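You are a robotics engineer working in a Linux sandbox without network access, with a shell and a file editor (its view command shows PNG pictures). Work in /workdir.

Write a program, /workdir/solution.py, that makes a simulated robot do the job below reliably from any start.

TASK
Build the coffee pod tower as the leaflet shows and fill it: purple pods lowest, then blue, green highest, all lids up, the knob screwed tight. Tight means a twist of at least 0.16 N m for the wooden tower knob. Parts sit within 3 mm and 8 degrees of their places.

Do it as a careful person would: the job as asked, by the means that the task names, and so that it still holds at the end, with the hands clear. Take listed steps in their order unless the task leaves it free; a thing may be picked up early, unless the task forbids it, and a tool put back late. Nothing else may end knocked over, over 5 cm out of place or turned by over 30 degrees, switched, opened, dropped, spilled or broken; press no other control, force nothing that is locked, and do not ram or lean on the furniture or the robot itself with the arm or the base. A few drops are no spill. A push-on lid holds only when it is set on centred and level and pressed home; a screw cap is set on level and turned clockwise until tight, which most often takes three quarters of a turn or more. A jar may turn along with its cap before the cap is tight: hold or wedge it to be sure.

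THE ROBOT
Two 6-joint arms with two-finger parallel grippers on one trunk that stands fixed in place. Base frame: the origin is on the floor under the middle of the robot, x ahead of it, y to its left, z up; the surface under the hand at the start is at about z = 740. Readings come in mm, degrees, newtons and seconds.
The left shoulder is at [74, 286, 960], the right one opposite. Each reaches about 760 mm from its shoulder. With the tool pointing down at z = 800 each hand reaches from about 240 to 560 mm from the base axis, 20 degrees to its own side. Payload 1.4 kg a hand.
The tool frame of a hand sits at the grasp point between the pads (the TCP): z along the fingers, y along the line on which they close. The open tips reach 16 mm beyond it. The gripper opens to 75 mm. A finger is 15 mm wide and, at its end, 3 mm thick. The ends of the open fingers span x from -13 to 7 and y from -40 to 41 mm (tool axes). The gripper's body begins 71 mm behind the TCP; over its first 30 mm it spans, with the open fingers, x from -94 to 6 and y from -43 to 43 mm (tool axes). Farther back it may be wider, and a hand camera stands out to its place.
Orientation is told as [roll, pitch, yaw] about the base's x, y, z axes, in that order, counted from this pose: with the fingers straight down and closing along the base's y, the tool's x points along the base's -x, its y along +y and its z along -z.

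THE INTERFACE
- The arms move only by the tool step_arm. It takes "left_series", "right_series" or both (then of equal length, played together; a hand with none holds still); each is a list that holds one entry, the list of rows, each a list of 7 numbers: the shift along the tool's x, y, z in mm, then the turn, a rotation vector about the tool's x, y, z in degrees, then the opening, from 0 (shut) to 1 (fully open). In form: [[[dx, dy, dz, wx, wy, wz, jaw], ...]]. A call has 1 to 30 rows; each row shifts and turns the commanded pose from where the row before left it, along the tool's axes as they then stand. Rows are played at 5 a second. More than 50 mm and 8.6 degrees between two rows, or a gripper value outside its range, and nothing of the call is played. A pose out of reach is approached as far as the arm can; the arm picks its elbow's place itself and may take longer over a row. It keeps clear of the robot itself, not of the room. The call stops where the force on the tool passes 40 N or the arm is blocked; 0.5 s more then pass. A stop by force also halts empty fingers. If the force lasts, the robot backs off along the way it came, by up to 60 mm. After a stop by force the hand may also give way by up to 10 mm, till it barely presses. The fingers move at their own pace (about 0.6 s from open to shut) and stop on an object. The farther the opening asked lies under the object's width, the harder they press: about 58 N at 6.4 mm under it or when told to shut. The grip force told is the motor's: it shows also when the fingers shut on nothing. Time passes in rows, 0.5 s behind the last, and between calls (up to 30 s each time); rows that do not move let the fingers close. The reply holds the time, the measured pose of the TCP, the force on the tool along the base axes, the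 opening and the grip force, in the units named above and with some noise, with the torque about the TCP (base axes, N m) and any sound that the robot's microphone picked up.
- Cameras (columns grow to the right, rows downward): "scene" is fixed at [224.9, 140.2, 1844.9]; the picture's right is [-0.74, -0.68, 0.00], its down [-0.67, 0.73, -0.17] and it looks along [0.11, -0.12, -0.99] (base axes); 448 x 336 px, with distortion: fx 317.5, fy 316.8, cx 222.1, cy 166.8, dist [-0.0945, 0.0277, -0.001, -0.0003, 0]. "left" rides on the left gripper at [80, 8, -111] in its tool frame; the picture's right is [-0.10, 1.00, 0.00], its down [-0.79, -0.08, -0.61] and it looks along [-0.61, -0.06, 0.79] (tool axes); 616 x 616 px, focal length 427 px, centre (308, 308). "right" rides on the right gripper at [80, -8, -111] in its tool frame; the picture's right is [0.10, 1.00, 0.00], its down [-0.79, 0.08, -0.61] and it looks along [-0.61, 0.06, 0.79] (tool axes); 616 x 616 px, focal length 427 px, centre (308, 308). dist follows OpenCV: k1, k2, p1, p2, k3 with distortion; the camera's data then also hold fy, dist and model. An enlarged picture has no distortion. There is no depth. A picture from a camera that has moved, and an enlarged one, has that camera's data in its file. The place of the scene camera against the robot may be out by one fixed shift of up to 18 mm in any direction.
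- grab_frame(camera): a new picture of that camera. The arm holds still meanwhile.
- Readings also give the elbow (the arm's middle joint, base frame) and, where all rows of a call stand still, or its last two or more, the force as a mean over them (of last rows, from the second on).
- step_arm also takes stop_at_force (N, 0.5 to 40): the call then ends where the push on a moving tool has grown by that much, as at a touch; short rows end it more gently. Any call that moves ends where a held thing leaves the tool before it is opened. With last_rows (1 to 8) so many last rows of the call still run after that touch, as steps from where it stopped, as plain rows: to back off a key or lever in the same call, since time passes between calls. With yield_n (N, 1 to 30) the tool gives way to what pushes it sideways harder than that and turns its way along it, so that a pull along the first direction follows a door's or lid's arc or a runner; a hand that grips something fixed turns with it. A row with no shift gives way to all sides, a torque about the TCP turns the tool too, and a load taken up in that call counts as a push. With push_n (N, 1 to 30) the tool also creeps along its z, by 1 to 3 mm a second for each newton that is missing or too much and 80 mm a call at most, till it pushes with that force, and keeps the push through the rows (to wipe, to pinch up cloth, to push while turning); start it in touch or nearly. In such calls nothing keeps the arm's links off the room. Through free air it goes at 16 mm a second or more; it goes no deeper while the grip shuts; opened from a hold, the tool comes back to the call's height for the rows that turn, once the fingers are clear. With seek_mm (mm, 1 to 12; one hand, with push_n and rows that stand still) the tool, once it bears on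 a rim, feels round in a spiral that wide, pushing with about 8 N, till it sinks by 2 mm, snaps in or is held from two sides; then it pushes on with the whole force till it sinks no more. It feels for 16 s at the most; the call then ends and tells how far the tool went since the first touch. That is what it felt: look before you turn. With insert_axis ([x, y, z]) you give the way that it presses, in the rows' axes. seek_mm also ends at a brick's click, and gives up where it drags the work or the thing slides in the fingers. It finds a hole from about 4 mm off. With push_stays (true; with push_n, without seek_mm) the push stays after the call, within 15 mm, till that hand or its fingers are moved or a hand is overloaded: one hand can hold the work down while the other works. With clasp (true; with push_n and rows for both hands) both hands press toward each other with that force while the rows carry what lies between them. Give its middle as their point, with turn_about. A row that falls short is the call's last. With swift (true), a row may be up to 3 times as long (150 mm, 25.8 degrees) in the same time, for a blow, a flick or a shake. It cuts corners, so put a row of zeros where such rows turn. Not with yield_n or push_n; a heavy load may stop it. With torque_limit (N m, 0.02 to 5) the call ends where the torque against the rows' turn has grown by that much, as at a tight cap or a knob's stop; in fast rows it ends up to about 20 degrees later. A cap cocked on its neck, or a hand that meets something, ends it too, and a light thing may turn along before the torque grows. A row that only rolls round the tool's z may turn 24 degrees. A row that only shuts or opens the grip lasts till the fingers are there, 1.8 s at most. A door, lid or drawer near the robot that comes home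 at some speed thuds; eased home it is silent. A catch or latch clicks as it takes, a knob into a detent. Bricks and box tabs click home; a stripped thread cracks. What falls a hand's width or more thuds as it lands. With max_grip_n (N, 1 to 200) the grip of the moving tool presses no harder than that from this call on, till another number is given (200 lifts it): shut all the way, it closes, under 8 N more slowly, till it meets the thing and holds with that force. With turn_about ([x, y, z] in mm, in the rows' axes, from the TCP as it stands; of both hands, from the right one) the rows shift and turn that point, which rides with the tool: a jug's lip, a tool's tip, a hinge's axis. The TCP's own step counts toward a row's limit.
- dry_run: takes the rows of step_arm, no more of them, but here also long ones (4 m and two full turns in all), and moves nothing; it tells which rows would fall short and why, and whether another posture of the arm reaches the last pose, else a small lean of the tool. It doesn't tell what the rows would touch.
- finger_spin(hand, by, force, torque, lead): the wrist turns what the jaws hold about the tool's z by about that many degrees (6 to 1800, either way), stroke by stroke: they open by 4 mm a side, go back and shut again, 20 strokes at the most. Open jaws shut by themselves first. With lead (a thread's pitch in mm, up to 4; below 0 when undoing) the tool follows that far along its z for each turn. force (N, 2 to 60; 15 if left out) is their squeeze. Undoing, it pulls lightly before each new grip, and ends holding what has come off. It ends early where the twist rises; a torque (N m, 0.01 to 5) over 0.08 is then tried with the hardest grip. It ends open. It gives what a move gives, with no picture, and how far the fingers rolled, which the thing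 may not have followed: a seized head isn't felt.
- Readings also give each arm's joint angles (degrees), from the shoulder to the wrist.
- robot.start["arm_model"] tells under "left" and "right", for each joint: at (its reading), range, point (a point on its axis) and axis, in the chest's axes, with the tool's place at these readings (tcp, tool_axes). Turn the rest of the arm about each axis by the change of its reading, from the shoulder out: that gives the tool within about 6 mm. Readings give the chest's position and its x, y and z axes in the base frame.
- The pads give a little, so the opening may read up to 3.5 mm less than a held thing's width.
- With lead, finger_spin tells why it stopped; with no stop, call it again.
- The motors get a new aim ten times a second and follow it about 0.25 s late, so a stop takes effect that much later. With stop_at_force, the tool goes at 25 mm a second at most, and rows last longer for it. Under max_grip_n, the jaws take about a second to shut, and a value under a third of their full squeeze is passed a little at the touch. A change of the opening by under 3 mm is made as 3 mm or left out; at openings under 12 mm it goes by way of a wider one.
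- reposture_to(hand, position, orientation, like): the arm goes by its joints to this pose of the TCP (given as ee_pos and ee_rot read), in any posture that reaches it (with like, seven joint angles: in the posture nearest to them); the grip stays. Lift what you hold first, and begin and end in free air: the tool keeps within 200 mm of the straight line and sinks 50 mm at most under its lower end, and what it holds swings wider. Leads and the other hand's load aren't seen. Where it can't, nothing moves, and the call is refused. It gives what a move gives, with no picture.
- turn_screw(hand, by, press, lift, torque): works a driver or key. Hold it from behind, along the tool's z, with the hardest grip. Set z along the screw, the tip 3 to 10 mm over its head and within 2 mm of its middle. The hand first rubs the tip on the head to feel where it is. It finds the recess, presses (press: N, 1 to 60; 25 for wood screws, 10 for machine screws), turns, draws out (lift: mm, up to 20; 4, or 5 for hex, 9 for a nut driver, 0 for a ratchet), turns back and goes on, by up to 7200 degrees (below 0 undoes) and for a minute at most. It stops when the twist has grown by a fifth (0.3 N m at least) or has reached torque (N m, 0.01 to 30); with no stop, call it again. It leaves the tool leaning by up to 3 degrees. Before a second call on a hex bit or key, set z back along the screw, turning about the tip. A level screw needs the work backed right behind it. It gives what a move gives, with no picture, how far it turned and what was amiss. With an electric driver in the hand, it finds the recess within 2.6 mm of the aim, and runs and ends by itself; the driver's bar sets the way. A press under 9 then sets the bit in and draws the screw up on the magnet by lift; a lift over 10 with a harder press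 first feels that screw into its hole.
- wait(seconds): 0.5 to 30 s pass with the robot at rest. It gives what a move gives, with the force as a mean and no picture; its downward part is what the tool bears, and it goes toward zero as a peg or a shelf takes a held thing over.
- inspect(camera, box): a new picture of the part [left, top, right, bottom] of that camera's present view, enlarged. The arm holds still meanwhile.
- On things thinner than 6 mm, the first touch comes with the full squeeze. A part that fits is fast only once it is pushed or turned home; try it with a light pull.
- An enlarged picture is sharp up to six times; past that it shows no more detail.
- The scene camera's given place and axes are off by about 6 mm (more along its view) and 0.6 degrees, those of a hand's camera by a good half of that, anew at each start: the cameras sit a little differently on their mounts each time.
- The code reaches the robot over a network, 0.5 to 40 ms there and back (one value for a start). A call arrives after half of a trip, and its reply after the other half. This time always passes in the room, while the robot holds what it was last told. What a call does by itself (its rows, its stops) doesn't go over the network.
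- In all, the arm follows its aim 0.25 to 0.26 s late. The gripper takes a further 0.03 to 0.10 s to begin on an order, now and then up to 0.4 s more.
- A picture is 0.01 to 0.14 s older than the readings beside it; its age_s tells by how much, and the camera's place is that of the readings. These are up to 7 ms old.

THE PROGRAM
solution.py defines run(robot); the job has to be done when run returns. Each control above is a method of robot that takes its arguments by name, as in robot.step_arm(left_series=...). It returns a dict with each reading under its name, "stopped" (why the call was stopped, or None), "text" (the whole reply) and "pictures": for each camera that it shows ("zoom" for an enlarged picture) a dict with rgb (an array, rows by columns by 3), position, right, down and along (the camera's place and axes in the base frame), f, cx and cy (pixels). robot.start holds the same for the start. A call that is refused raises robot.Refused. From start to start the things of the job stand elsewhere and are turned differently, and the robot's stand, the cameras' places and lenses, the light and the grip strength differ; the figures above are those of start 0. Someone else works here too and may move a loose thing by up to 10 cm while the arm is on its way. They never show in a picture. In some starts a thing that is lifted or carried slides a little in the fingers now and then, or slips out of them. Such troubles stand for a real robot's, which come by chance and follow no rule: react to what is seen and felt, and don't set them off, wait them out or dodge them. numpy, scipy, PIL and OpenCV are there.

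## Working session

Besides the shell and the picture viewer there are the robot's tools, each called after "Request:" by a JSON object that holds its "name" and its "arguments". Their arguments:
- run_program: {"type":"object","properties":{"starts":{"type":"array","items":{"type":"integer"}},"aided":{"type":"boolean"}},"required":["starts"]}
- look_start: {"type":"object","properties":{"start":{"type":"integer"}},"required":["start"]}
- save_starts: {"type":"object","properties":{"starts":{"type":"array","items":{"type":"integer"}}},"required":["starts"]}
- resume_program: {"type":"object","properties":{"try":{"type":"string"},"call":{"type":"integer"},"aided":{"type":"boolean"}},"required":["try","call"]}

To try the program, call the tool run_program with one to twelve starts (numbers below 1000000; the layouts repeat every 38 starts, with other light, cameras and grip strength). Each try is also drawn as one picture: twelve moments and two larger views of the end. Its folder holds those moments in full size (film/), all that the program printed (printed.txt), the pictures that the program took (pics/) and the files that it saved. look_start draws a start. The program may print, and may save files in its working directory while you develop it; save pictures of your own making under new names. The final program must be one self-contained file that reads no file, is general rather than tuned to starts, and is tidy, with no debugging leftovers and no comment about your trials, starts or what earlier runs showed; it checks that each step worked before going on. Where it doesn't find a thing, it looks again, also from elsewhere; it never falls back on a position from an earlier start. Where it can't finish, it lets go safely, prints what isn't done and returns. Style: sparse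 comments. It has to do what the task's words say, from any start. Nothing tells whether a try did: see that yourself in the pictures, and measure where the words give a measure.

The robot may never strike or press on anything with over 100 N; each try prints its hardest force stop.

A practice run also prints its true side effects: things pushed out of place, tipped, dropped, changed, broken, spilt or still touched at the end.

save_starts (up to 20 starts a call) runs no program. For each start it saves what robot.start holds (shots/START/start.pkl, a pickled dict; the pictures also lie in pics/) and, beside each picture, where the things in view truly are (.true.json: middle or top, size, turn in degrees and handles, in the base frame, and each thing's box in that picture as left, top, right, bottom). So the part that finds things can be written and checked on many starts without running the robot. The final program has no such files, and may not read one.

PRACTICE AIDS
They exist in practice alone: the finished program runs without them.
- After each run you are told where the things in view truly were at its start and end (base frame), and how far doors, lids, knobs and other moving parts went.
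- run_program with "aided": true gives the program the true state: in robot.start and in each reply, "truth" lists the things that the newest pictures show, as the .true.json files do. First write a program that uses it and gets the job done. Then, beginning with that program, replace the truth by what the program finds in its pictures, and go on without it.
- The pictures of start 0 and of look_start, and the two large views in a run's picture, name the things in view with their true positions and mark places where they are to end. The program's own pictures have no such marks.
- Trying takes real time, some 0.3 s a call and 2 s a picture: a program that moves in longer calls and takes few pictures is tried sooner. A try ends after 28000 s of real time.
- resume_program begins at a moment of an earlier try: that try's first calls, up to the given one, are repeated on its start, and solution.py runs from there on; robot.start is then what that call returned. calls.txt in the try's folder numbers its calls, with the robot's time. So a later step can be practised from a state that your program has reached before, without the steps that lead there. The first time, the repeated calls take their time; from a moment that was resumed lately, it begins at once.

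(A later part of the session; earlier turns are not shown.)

Request:
{"name": "run_program", "arguments": {"starts": [7,9,10,11,12,13], "aided": true}}

```text
start 7: the program ran to its end; ended at 2255 s after 2099 calls; force stops 0; side effects: none; picture: runs/032_start7/film.png
truly, at the start (base frame, mm): pod tower foot middle [419.0, 146.0, 851.0], turned -92.0 degrees; black tier middle [461.0, 508.0, 755.0], turned -90.0 degrees; purple pod middle [263.0, 17.0, 766.0], turned 34.0 degrees; purple pod middle [340.0, -79.0, 766.0], turned -19.0 degrees; purple pod middle [341.0, -237.0, 766.0], turned 51.0 degrees; purple pod middle [420.0, -158.0, 766.0], turned 121.0 degrees; chrome sleeve middle [496.0, -27.0, 764.0], turned -89.0 degrees; black tier middle [461.0, 336.0, 755.0], turned -90.0 degrees; blue pod middle [262.0, -159.0, 766.0], turned -64.0 degrees; blue pod middle [339.0, 0.0, 766.0], turned 6.0 degrees; blue pod middle [419.0, -79.0, 766.0], turned 76.0 degrees; blue pod middle [253.0, -324.0, 762.0], turned 9.0 degrees; chrome sleeve middle [497.0, -117.0, 764.0], turned -89.0 degrees; black tier middle [289.0, 336.0, 755.0], turned -90.0 degrees; green pod middle [261.0, -80.0, 766.0], turned -39.0 degrees; green pod middle [262.0, -238.0, 766.0], turned 31.0 degrees
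truly, at the end (base frame, mm): pod tower foot middle [435.0, 147.0, 851.0], turned -122.0 degrees; black tier middle [435.0, 147.0, 829.0], turned -121.0 degrees; purple pod middle [423.0, 196.0, 782.0], turned -48.0 degrees; purple pod middle [388.0, 135.0, 782.0], turned 102.0 degrees; black tier middle [435.0, 147.0, 767.0], turned -120.0 degrees; blue pod middle [422.0, 195.0, 844.0], turned 66.0 degrees; blue pod middle [387.0, 135.0, 844.0], turned 99.0 degrees; black tier middle [435.0, 147.0, 891.0], turned 148.0 degrees; green pod middle [422.0, 196.0, 906.0], turned -40.0 degrees; green pod middle [446.0, 98.0, 906.0], turned 22.0 degrees; green pod middle [483.0, 159.0, 906.0], turned 142.0 degrees; green pod middle [386.0, 136.0, 906.0], turned 121.0 degrees; chrome sleeve middle [435.0, 148.0, 922.0], turned -98.0 degrees; brass collar middle [435.0, 147.0, 946.0], turned 44.0 degrees; wooden tower knob middle [435.0, 147.0, 966.0], turned -130.0 degrees; ginger tin middle [335.0, -585.0, 778.0], turned -95.0 degrees
[state 11 tower 6 call 445 view 66] Trying again: the sleeve sticks on the post
[state 15 tower 6 call 511 view 73] Trying again: the sleeve sticks on the post
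[state 22 tower 7 call 783 view 87] Trying again: the tier sticks on the post
[state 36 tower 12 call 1130 view 116] Trying again: the sleeve sticks on the post
[state 61 tower 21 call 2046 view 189] Trying again: the knob does not go down and get tight
calls 2099 views 194 time 2255.0 cpu 195 tower 21

start 9: the program ran to its end; ended at 2289 s after 2036 calls; force stops 0; side effects: none; picture: runs/032_start9/film.png
truly, at the start (base frame, mm): pod tower foot middle [498.0, 130.0, 851.0], turned -91.0 degrees; black tier middle [493.0, 507.0, 755.0], turned -89.0 degrees; purple pod middle [344.0, 178.0, 762.0], turned -152.0 degrees; purple pod middle [386.0, -88.0, 766.0], turned -20.0 degrees; purple pod middle [386.0, -246.0, 766.0], turned 50.0 degrees; purple pod middle [536.0, -177.0, 766.0], turned -89.0 degrees; chrome sleeve middle [543.0, -37.0, 764.0], turned -90.0 degrees; black tier middle [494.0, 335.0, 755.0], turned -89.0 degrees; blue pod middle [470.0, -245.0, 766.0], turned 7.0 degrees; blue pod middle [322.0, 5.0, 766.0], turned 150.0 degrees; blue pod middle [465.0, -88.0, 766.0], turned 75.0 degrees; blue pod middle [263.0, -313.0, 762.0], turned 54.0 degrees; black tier middle [322.0, 333.0, 755.0], turned -89.0 degrees; green pod middle [307.0, -88.0, 766.0], turned -40.0 degrees; green pod middle [427.0, -327.0, 762.0], turned -82.0 degrees; green pod middle [386.0, -167.0, 766.0], turned 100.0 degrees
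truly, at the end (base frame, mm): pod tower foot middle [419.0, 142.0, 851.0], turned -114.0 degrees; black tier middle [419.0, 142.0, 829.0], turned -114.0 degrees; purple pod middle [372.0, 124.0, 782.0], turned 71.0 degrees; black tier middle [419.0, 142.0, 767.0], turned -114.0 degrees; blue pod middle [373.0, 124.0, 844.0], turned 85.0 degrees; blue pod middle [402.0, 188.0, 844.0], turned 134.0 degrees; chrome sleeve middle [419.0, 142.0, 922.0], turned -111.0 degrees; black tier middle [419.0, 142.0, 891.0], turned -20.0 degrees; green pod middle [398.0, 188.0, 906.0], turned -28.0 degrees; green pod middle [440.0, 98.0, 906.0], turned 8.0 degrees; green pod middle [373.0, 122.0, 906.0], turned 131.0 degrees; green pod middle [464.0, 164.0, 906.0], turned -16.0 degrees; brass collar middle [419.0, 142.0, 946.0], turned -143.0 degrees; wooden tower knob middle [419.0, 142.0, 966.0], turned -81.0 degrees; ginger tin middle [385.0, -585.0, 778.0], turned -95.0 degrees; tier tray middle [408.0, 420.0, 746.0], turned -89.0 degrees
[state 14 tower 6 call 571 view 75] Trying again: the sleeve sticks on the post
[state 32 tower 12 call 1009 view 116] Trying again: the sleeve sticks on the post
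[state 36 tower 12 call 1081 view 123] Trying again: the sleeve sticks on the post
[state 40 tower 12 call 1155 view 130] Trying again: the sleeve sticks on the post
[state 44 tower 12 call 1225 view 137] Trying again: the sleeve sticks on the post
calls 2036 views 208 time 2288.7 cpu 212 tower 21

start 10: the program ran to its end; ended at 1663 s after 1495 calls; force stops 0; side effects: none; picture: runs/032_start10/film.png
truly, at the start (base frame, mm): pod tower foot middle [583.0, 157.0, 851.0], turned -86.0 degrees; black tier middle [611.0, 508.0, 755.0], turned -90.0 degrees; purple pod middle [407.0, -9.0, 766.0], turned -90.0 degrees; purple pod middle [486.0, -88.0, 766.0], turned -20.0 degrees; purple pod middle [441.0, -327.0, 762.0], turned -81.0 degrees; purple pod middle [584.0, -223.0, 766.0], turned -102.0 degrees; chrome sleeve middle [643.0, -37.0, 764.0], turned -90.0 degrees; black tier middle [611.0, 336.0, 755.0], turned -90.0 degrees; blue pod middle [407.0, -167.0, 766.0], turned -65.0 degrees; blue pod middle [486.0, -9.0, 766.0], turned 5.0 degrees; blue pod middle [565.0, -88.0, 766.0], turned 75.0 degrees; blue pod middle [522.0, -334.0, 762.0], turned -150.0 degrees; chrome sleeve middle [638.0, -151.0, 764.0], turned -70.0 degrees; black tier middle [439.0, 336.0, 755.0], turned -90.0 degrees; green pod middle [407.0, -88.0, 766.0], turned -40.0 degrees; green pod middle [407.0, -246.0, 766.0], turned 30.0 degrees
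truly, at the end (base frame, mm): pod tower foot middle [423.0, 140.0, 851.0], turned -114.0 degrees; black tier middle [423.0, 141.0, 891.0], turned -113.0 degrees; purple pod middle [377.0, 122.0, 782.0], turned -50.0 degrees; purple pod middle [406.0, 186.0, 782.0], turned -82.0 degrees; chrome sleeve middle [643.0, -37.0, 764.0], turned -90.0 degrees; black tier middle [423.0, 140.0, 829.0], turned -116.0 degrees; blue pod middle [408.0, 187.0, 844.0], turned -94.0 degrees; blue pod middle [377.0, 124.0, 844.0], turned -5.0 degrees; blue pod middle [471.0, 157.0, 844.0], turned -10.0 degrees; black tier middle [423.0, 140.0, 767.0], turned -115.0 degrees; green pod middle [376.0, 123.0, 906.0], turned 12.0 degrees; green pod middle [442.0, 94.0, 906.0], turned 100.0 degrees; green pod middle [405.0, 186.0, 906.0], turned 79.0 degrees; green pod middle [470.0, 159.0, 906.0], turned 95.0 degrees; brass collar middle [390.0, 491.0, 748.0], turned 114.0 degrees; wooden tower knob middle [430.0, 579.0, 759.0], turned 39.0 degrees
[state 1 tower 0 call 183 view 42] Trying again: stopped in row 5 (left hand): the arm was blocked; the commanded pose is now the measured one
[state 15 tower 6 call 609 view 78] Trying again: the sleeve sticks on the post
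[state 34 tower 12 call 1110 view 122] Trying again: the sleeve sticks on the post
[state 51 tower 18 call 1494 view 154] Trying again: there is no way to move a part that has to go
[state 52 tower 18 call 1494 view 154] Trying again: there is no way to move a part that has to go
[state 53 tower 18 call 1494 view 154] Trying again: there is no way to move a part that has to go
[state 54 tower 18 call 1494 view 154] Trying again: there is no way to move a part that has to go
[state 55 tower 18 call 1494 view 154] Trying again: there is no way to move a part that has to go
[state 56 tower 18 call 1494 view 154] Trying again: there is no way to move a part that has to go
[state 57 tower 18 call 1494 view 154] Trying again: there is no way to move a part that has to go
[state 58 tower 18 call 1494 view 154] there is no way to move a part that has to go
    ~~~~~~~~~~^^^^^^^^^^^^^^^^^^^^^^^^^^^^^^^^^^^^^^^^^^^^^^^^^^^^^^^^^^^^^^^^^^^^^^
  File "solution.py", line 2067, in g
    try: r = f(self, *a, **k)
             ~^^^^^^^^^^^^^^^
  File "solution.py", line 1524, in relay
    raise Trouble('there is no way to move a part that has to go')
<run_path>.Trouble: there is no way to move a part that has to go

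During handling of the above exception, another exception occurred:

Traceback (most recent call last):
  File "solution.py", line 2097, in work
    try: _work(self)
         ~~~~~^^^^^^
  File "solution.py", line 1999, in work
    self.build()
    ~~~~~~~~~~^^
  File "solution.py", line 1992, in build
    self.step()
    ~~~~~~~~~^^
  File "solution.py", line 2111, in step
    if len(TROUBLES) > CAP: print(e); raise RuntimeError('debug cap')
                                      ^^^^^^^^^^^^^^^^^^^^^^^^^^^^^^^
RuntimeError: debug cap

Not finished (debug cap). Still to do: sleeve, washer, knob, tightening the knob
calls 1495 views 154 time 1663.3 cpu 209 tower 18

start 11: the program ran to its end; ended at 1999 s after 1765 calls; force stops 0; side effects: none; picture: runs/032_start11/film.png
truly, at the start (base frame, mm): pod tower foot middle [475.0, 81.0, 851.0], turned -88.0 degrees; black tier middle [511.0, 458.0, 755.0], turned -90.0 degrees; purple pod middle [307.0, -59.0, 766.0], turned -90.0 degrees; purple pod middle [386.0, -138.0, 766.0], turned -20.0 degrees; purple pod middle [420.0, -365.0, 762.0], turned 46.0 degrees; purple pod middle [465.0, -217.0, 766.0], turned 120.0 degrees; chrome sleeve middle [543.0, -87.0, 764.0], turned -90.0 degrees; black tier middle [511.0, 286.0, 755.0], turned -90.0 degrees; blue pod middle [307.0, -217.0, 766.0], turned -65.0 degrees; blue pod middle [312.0, 68.0, 762.0], turned 99.0 degrees; blue pod middle [465.0, -138.0, 766.0], turned 75.0 degrees; blue pod middle [523.0, -369.0, 762.0], turned 97.0 degrees; chrome sleeve middle [546.0, -162.0, 764.0], turned -18.0 degrees; black tier middle [339.0, 286.0, 755.0], turned -90.0 degrees; green pod middle [307.0, -138.0, 766.0], turned -40.0 degrees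; green pod middle [273.0, -365.0, 762.0], turned 23.0 degrees
truly, at the end (base frame, mm): pod tower foot middle [409.0, 100.0, 851.0], turned -121.0 degrees; black tier middle [409.0, 100.0, 891.0], turned -121.0 degrees; purple pod middle [359.0, 88.0, 782.0], turned -50.0 degrees; black tier middle [409.0, 100.0, 767.0], turned -121.0 degrees; blue pod middle [396.0, 148.0, 844.0], turned -84.0 degrees; blue pod middle [361.0, 88.0, 844.0], turned 44.0 degrees; chrome sleeve middle [408.0, 100.0, 922.0], turned 23.0 degrees; black tier middle [409.0, 100.0, 829.0], turned -31.0 degrees; green pod middle [422.0, 51.0, 906.0], turned -20.0 degrees; green pod middle [457.0, 112.0, 906.0], turned 114.0 degrees; green pod middle [397.0, 148.0, 906.0], turned 169.0 degrees; green pod middle [360.0, 87.0, 906.0], turned 134.0 degrees; brass collar middle [409.0, 100.0, 946.0], turned 57.0 degrees; wooden tower knob middle [409.0, 100.0, 966.0], turned -2.0 degrees; ginger tin middle [385.0, -635.0, 778.0], turned -95.0 degrees; tier tray middle [427.0, 372.0, 746.0], turned -90.0 degrees
[state 42 tower 18 call 1263 view 140] Trying again: the sleeve sticks on the post
calls 1765 views 181 time 1999.3 cpu 181 tower 21

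start 12: the program ran to its end; ended at 415 s after 295 calls; force stops 0; side effects: none; picture: runs/032_start12/film.png
truly, at the start (base frame, mm): pod tower foot middle [510.0, 245.0, 851.0], turned -95.0 degrees; black tier middle [557.0, 606.0, 755.0], turned -89.0 degrees; purple pod middle [347.0, 182.0, 762.0], turned 165.0 degrees; purple pod middle [436.0, 12.0, 766.0], turned -20.0 degrees; purple pod middle [452.0, -227.0, 762.0], turned 91.0 degrees; purple pod middle [579.0, -97.0, 766.0], turned -75.0 degrees; chrome sleeve middle [593.0, 63.0, 764.0], turned -90.0 degrees; black tier middle [561.0, 434.0, 755.0], turned -89.0 degrees; blue pod middle [357.0, -67.0, 766.0], turned -65.0 degrees; blue pod middle [377.0, 269.0, 762.0], turned -98.0 degrees; blue pod middle [515.0, 12.0, 766.0], turned 75.0 degrees; blue pod middle [575.0, -220.0, 762.0], turned -112.0 degrees; chrome sleeve middle [502.0, -167.0, 764.0], turned 27.0 degrees; black tier middle [389.0, 430.0, 755.0], turned -89.0 degrees; green pod middle [357.0, 12.0, 766.0], turned -40.0 degrees; green pod middle [357.0, -146.0, 766.0], turned 30.0 degrees
truly, at the end (base frame, mm): pod tower foot middle [412.0, 248.0, 851.0], turned -99.0 degrees; black tier middle [557.0, 606.0, 755.0], turned -89.0 degrees; purple pod middle [431.0, 89.0, 766.0], turned 138.0 degrees; purple pod middle [436.0, 12.0, 766.0], turned -20.0 degrees; purple pod middle [452.0, -227.0, 762.0], turned 91.0 degrees; purple pod middle [579.0, -97.0, 766.0], turned -75.0 degrees; chrome sleeve middle [593.0, 63.0, 764.0], turned -90.0 degrees; black tier middle [561.0, 434.0, 755.0], turned -89.0 degrees; blue pod middle [357.0, -67.0, 766.0], turned -65.0 degrees; blue pod middle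 [359.0, 89.0, 766.0], turned -170.0 degrees; blue pod middle [515.0, 12.0, 766.0], turned 75.0 degrees; blue pod middle [575.0, -220.0, 762.0], turned -112.0 degrees; chrome sleeve middle [502.0, -167.0, 764.0], turned 27.0 degrees; black tier middle [412.0, 248.0, 767.0], turned -99.0 degrees; green pod middle [357.0, 12.0, 766.0], turned -40.0 degrees; green pod middle [357.0, -146.0, 766.0], turned 30.0 degrees
[state 4 tower 1 call 287 view 54] Trying again: the post is not where it was
[state 5 tower 1 call 287 view 54] Trying again: the tier cannot be laid down
[state 6 tower 1 call 287 view 54] Trying again: the tier cannot be laid down
[state 7 tower 1 call 287 view 54] Trying again: the tier cannot be laid down
[state 8 tower 1 call 287 view 54] Trying again: the tier cannot be laid down
[state 9 tower 1 call 287 view 54] Trying again: the tier cannot be laid down
[state 10 tower 1 call 287 view 54] Trying again: the tier cannot be laid down
[state 11 tower 1 call 287 view 54] Trying again: the tier cannot be laid down
[state 12 tower 1 call 287 view 54] Trying again: the tier cannot be laid down
[state 13 tower 1 call 287 view 54] Trying again: the tier cannot be laid down
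[state 14 tower 1 call 287 view 54] the tier cannot be laid down
             ~~~~~^^^^^^
  File "solution.py", line 1969, in step
    self.lay(loaded[0])
    ~~~~~~~~^^^^^^^^^^^
  File "solution.py", line 2067, in g
    try: r = f(self, *a, **k)
             ~^^^^^^^^^^^^^^^
  File "solution.py", line 1712, in lay
    raise Trouble(f'the {arm.load} cannot be laid down')
<run_path>.Trouble: the tier cannot be laid down

During handling of the above exception, another exception occurred:

Traceback (most recent call last):
  File "solution.py", line 2097, in work
    try: _work(self)
         ~~~~~^^^^^^
  File "solution.py", line 1999, in work
    self.build()
    ~~~~~~~~~~^^
  File "solution.py", line 1992, in build
    self.step()
    ~~~~~~~~~^^
  File "solution.py", line 2111, in step
    if len(TROUBLES) > CAP: print(e); raise RuntimeError('debug cap')
                                      ^^^^^^^^^^^^^^^^^^^^^^^^^^^^^^^
RuntimeError: debug cap

Not finished (debug cap). Still to do: tier, purple pod, purple pod, purple pod, purple pod, sleeve, tier, blue pod, blue pod, blue pod, blue pod, sleeve, tier, green pod, green pod, green pod, green pod, sleeve, washer, knob, tightening the knob
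calls 295 views 54 time 414.7 cpu 97 tower 1

start 13: the program ran to its end; ended at 2155 s after 1831 calls; force stops 0; side effects: none; picture: runs/032_start13/film.png
truly, at the start (base frame, mm): pod tower foot middle [537.0, 92.0, 851.0], turned -89.0 degrees; black tier middle [561.0, 458.0, 755.0], turned -90.0 degrees; purple pod middle [368.0, 142.0, 762.0], turned -117.0 degrees; purple pod middle [436.0, -138.0, 766.0], turned -20.0 degrees; purple pod middle [603.0, -298.0, 766.0], turned -164.0 degrees; purple pod middle [395.0, -375.0, 762.0], turned -90.0 degrees; chrome sleeve middle [593.0, -87.0, 764.0], turned -90.0 degrees; black tier middle [561.0, 286.0, 755.0], turned -90.0 degrees; blue pod middle [357.0, -217.0, 766.0], turned -65.0 degrees; blue pod middle [436.0, -39.0, 766.0], turned 127.0 degrees; blue pod middle [515.0, -138.0, 766.0], turned 75.0 degrees; blue pod middle [483.0, -370.0, 762.0], turned -15.0 degrees; chrome sleeve middle [558.0, -200.0, 764.0], turned -29.0 degrees; black tier middle [389.0, 286.0, 755.0], turned -90.0 degrees; green pod middle [357.0, -138.0, 766.0], turned -40.0 degrees; green pod middle [357.0, -296.0, 766.0], turned 30.0 degrees
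truly, at the end (base frame, mm): pod tower foot middle [400.0, 109.0, 851.0], turned -120.0 degrees; black tier middle [401.0, 109.0, 891.0], turned -122.0 degrees; purple pod middle [353.0, 96.0, 782.0], turned 6.0 degrees; purple pod middle [389.0, 156.0, 782.0], turned -125.0 degrees; chrome sleeve middle [400.0, 108.0, 922.0], turned -62.0 degrees; black tier middle [401.0, 109.0, 829.0], turned -32.0 degrees; blue pod middle [352.0, 98.0, 844.0], turned -85.0 degrees; blue pod middle [389.0, 158.0, 844.0], turned -55.0 degrees; black tier middle [401.0, 108.0, 767.0], turned -121.0 degrees; green pod middle [353.0, 98.0, 906.0], turned -21.0 degrees; green pod middle [390.0, 157.0, 906.0], turned 20.0 degrees; green pod middle [411.0, 61.0, 906.0], turned -172.0 degrees; green pod middle [449.0, 121.0, 906.0], turned 168.0 degrees; brass collar middle [400.0, 109.0, 946.0], turned -126.0 degrees; wooden tower knob middle [400.0, 109.0, 966.0], turned 104.0 degrees; ginger tin middle [435.0, -635.0, 778.0], turned -95.0 degrees
[state 1 tower 0 call 178 view 42] Trying again: stopped in row 5 (left hand): the arm was blocked; the commanded pose is now the measured one
[state 43 tower 18 call 1328 view 142] Trying again: the sleeve sticks on the post
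calls 1831 views 183 time 2154.7 cpu 186 tower 21
```

```bash
cd /workdir && wc -l src/*.py && cat src/b_arm.py
```

```text
    99 src/a_kin.py
   173 src/b_arm.py
   259 src/c_plan.py
     1 src/cal.py
   415 src/d_see.py
   114 src/dbg.py
    37 src/dev.py
    24 src/e1.py
    24 src/e10.py
    25 src/e11.py
    11 src/e12.py
    24 src/e2.py
    51 src/e3.py
    51 src/e3b.py
    24 src/e4.py
    14 src/e5.py
    37 src/e6.py
    33 src/e7.py
    34 src/e8.py
    45 src/e9.py
   221 src/e_map.py
   860 src/f_job.py
     4 src/state.py
  2580 total


class Trouble(Exception):
    pass


class Arm:
    # Joint offsets, base shift, base tilt, camera shift, camera turn, sag of joints 2 to 5.
    PRIOR = np.array([0] * 6 + [3.5, 0, -2, 0, -1, 0] + [0] * 6 + [.16, -.18, 1.15, 1.4])
    SPREAD = np.array([1.5, 1.5, 1.5, 1.5, 4, 4, 4, 5, 4, .5, .8, .3, 3, 3, 3, .4, .4, .4, .1, .1, .25, .4])

    def __init__(self, robot, name):
        self.robot, self.name, self.reply = robot, name, robot.start
        points = robot.start['arm_model'][name]['point']
        self.base = np.array(robot.start['chest position']) + [points[0][0], points[0][1], points[1][2]]
        self.side = np.sign(self.base[1])
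        self.x = self.PRIOR.copy()
        self.sent = self.read()
        self.goal = self.joints()
        picture, (p, R) = robot.start['pictures'][name], self.sent
        axes = np.array([picture[key] for key in ('right', 'down', 'along')]).T
        self.mount = R.T @ (picture['position'] - p), spin(unspin(R.T @ axes))
        self.jaw = 1.
        self.lag = np.zeros(6)
        self.load = None
        self.fitted = False

    def read(self):
        R = Rot.from_euler('xyz', self.reply[self.name + '_ee_rot'], degrees=True).as_matrix() @ DOWN
        return np.array(self.reply[self.name + '_ee_pos'], float), R

    def joints(self):
        return inverse(self.base, *self.read())

    def opening(self):
        return self.reply[self.name + '_opening']

    def force(self):
        return np.array(self.reply[self.name + '_force'])

    def twist(self):
        return self.reply[self.name + '_ft_torque'][2]

    def bend(self, q, x):
        """True minus read joint angles."""
        p, R, points, W = forward(self.base, q + rad(x[:6]))
        lever = (p + R @ [-35, 0, -120])[..., None, :] - points
        pitch = heading(deg(q[..., 0]) + 90)
        axes = np.stack([pitch, pitch, pitch, W[..., 0]], -2)
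        moment = (np.cross(lever, -UP) * axes).sum(-1) / 100
        extra = np.zeros(q.shape)
        extra[..., 1:5] = moment * x[18:22]
        return rad(x[:6] + extra)

    def tool(self, q=None, x=None):
        """Where the tool truly is at the read joint angles q."""
        q = self.joints() if q is None else q
        x = self.x if x is None else x
        p, R = forward(self.base, q + self.bend(q, x))[:2]
        B = spin(x[9:12])
        return (p - self.base) @ B.T + self.base + x[6:9], B @ R

    def solve(self, p, R):
        B = spin(self.x[9:12])
        q = inverse(self.base, (p - self.base - self.x[6:9]) @ B + self.base, B.T @ R)
        return q - self.bend(q - rad(self.x[:6]), self.x)

    def lens(self, x=None):
        """The camera's place and axes in the tool's frame."""
        x = self.x if x is None else x
        return self.mount[0] + x[12:15], spin(x[15:18]) @ self.mount[1]

    def eye(self, q=None, x=None):
        (p, R), (shift, axes) = self.tool(q, x), self.lens(x)
        return p + R @ shift, R @ axes

    def play(self, path, rest=0, **options):
        """Sends the arm through the joint angles in path."""
        rows, (p0, R0) = [], self.sent
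        for q in path:
            if slack(q) < 0:
                raise Trouble('a pose is out of reach')
            p, R = forward(self.base, q + self.lag)[:2]
            shift, twist = p - p0, unspin(R0.T @ R)
            n = int(max(norm(shift) / 48, norm(twist) / 8.4)) + 1
            for k in range(n):
                rows.append([*((R0 @ spin(twist * k / n)).T @ shift / n).tolist(), *(twist / n).tolist(), self.jaw])
            p0, R0 = p, R
        rows += [[0.] * 6 + [self.jaw]] * rest
        for k in range(0, len(rows), 30):
            self.reply = self.robot.step_arm(**{self.name + '_series': [rows[k:k + 30]]}, **options)
            why = self.reply['stopped'] or ('out of reach' in self.reply['text'] and 'out of reach')
            if why:
                self.anchor()
                raise Trouble(why)
        self.sent = p0, R0
        if len(path):
            self.goal = path[-1]

    def anchor(self):
        """Gives the arm its present pose outright, so that the commanded pose is known again."""
        self.sent, self.goal, self.lag = self.read(), self.joints(), np.zeros(6)
        if 'commanded pose is now the measured' in self.reply.get('text', ''):
            return
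        told = {key: self.reply[f'{self.name}_{key}'] for key in ('ee_pos', 'ee_rot', 'joint angles')}
        with suppress(self.robot.Refused):
            self.reply = self.robot.reposture_to(hand=self.name, position=told['ee_pos'], orientation=told['ee_rot'], like=told['joint angles'])

    def go(self, p, R, step=25.):
        p0, R0 = self.tool(self.goal)
        twist = unspin(R0.T @ R)
        t = np.linspace(0, 1, int(max(norm(p - p0) / step, norm(twist) / (step / 4))) + 2)[1:, None]
        self.play(self.solve(p0 + t * (p - p0), R0 @ spin(t * twist)))

    def steer(self, p, R, gain=.55):
        """Works off part of what friction and weight leave between this pose and the readings."""
        self.lag = self.lag + gain * np.nan_to_num(self.solve(p, R) - self.joints())

    def trim(self, within=.5, height=False, tries=6):
        p, R = self.tool(self.goal)
        for _ in range(tries):
            now, axes = self.tool()
            wanted = p if height else at(p, now[2])
            if norm(wanted - now) < within and norm(unspin(R.T @ axes)) < 1.3 * within:
                break
            self.steer(wanted, R)
            self.play([self.goal])

    def sink(self, p, R, longest=20., push=7.):
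        """Lowers the tool down the vertical through p till it is there or held up; returns the height left."""
        z, now, pushed, probe = self.tool(self.goal)[0][2], self.tool()[0], 0., False
        while now[2] - p[2] > .8 and (pushed < push or probe):
            step = np.clip((now[2] - p[2]) / 2.5, 2.5, 4 if probe else longest)
            self.steer(at(p, now[2]), R, .5 if pushed < 2 else .1)
            z -= step
            self.go(at(p, z), R, 8)
            before, now = now, self.tool()[0]
            gone = before[2] - now[2]
            pushed = 0 if probe and gone > .55 * step else max(pushed + .82 * step - gone, 0)
            # Friction alone can swallow part of a long step; a short one tells.
            probe = pushed > 2 and step > 5
        if pushed > 2:
            self.go(at(p, z + pushed), R)
        return now[2] - p[2]

    def slide(self, z, longest):
        """Lowers a threaded load, giving way to what pushes it sideways; returns the height left."""
        (p, R), now, pushed = self.tool(self.goal), self.tool()[0], 0.
        while now[2] - z > .8 and pushed < 6:
            force = self.force()
            side = norm(force[:2])
            if side > 3.5 or force[2] > 4:
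                step = 1.5
                p = p + at(force, 0) / max(2.8, side / 1.2)
            else:
                step = np.clip((now[2] - z) / 2.5, 2.5, longest if pushed < 2 else 2.5)
                self.steer(at(p, now[2]), R, .3)
            p = p - step * UP
            self.go(p, R, 8)
            before, now = now, self.tool()[0]
            pushed = max(pushed + .82 * step - (before - now)[2], 0)
        if pushed > 2:
            self.go(p + pushed * UP, R)
        return now[2] - z

    def grip(self, width, force=None):
        self.jaw = float(np.clip(width / 75., 0, 1))
        for _ in range(4):
            before = self.opening()
            self.play([], rest=2, **({} if force is None else {'max_grip_n': force}))
            if abs(self.opening() - before) < .4 or abs(self.opening() - width) < 2:
                break
        return self.opening()
```

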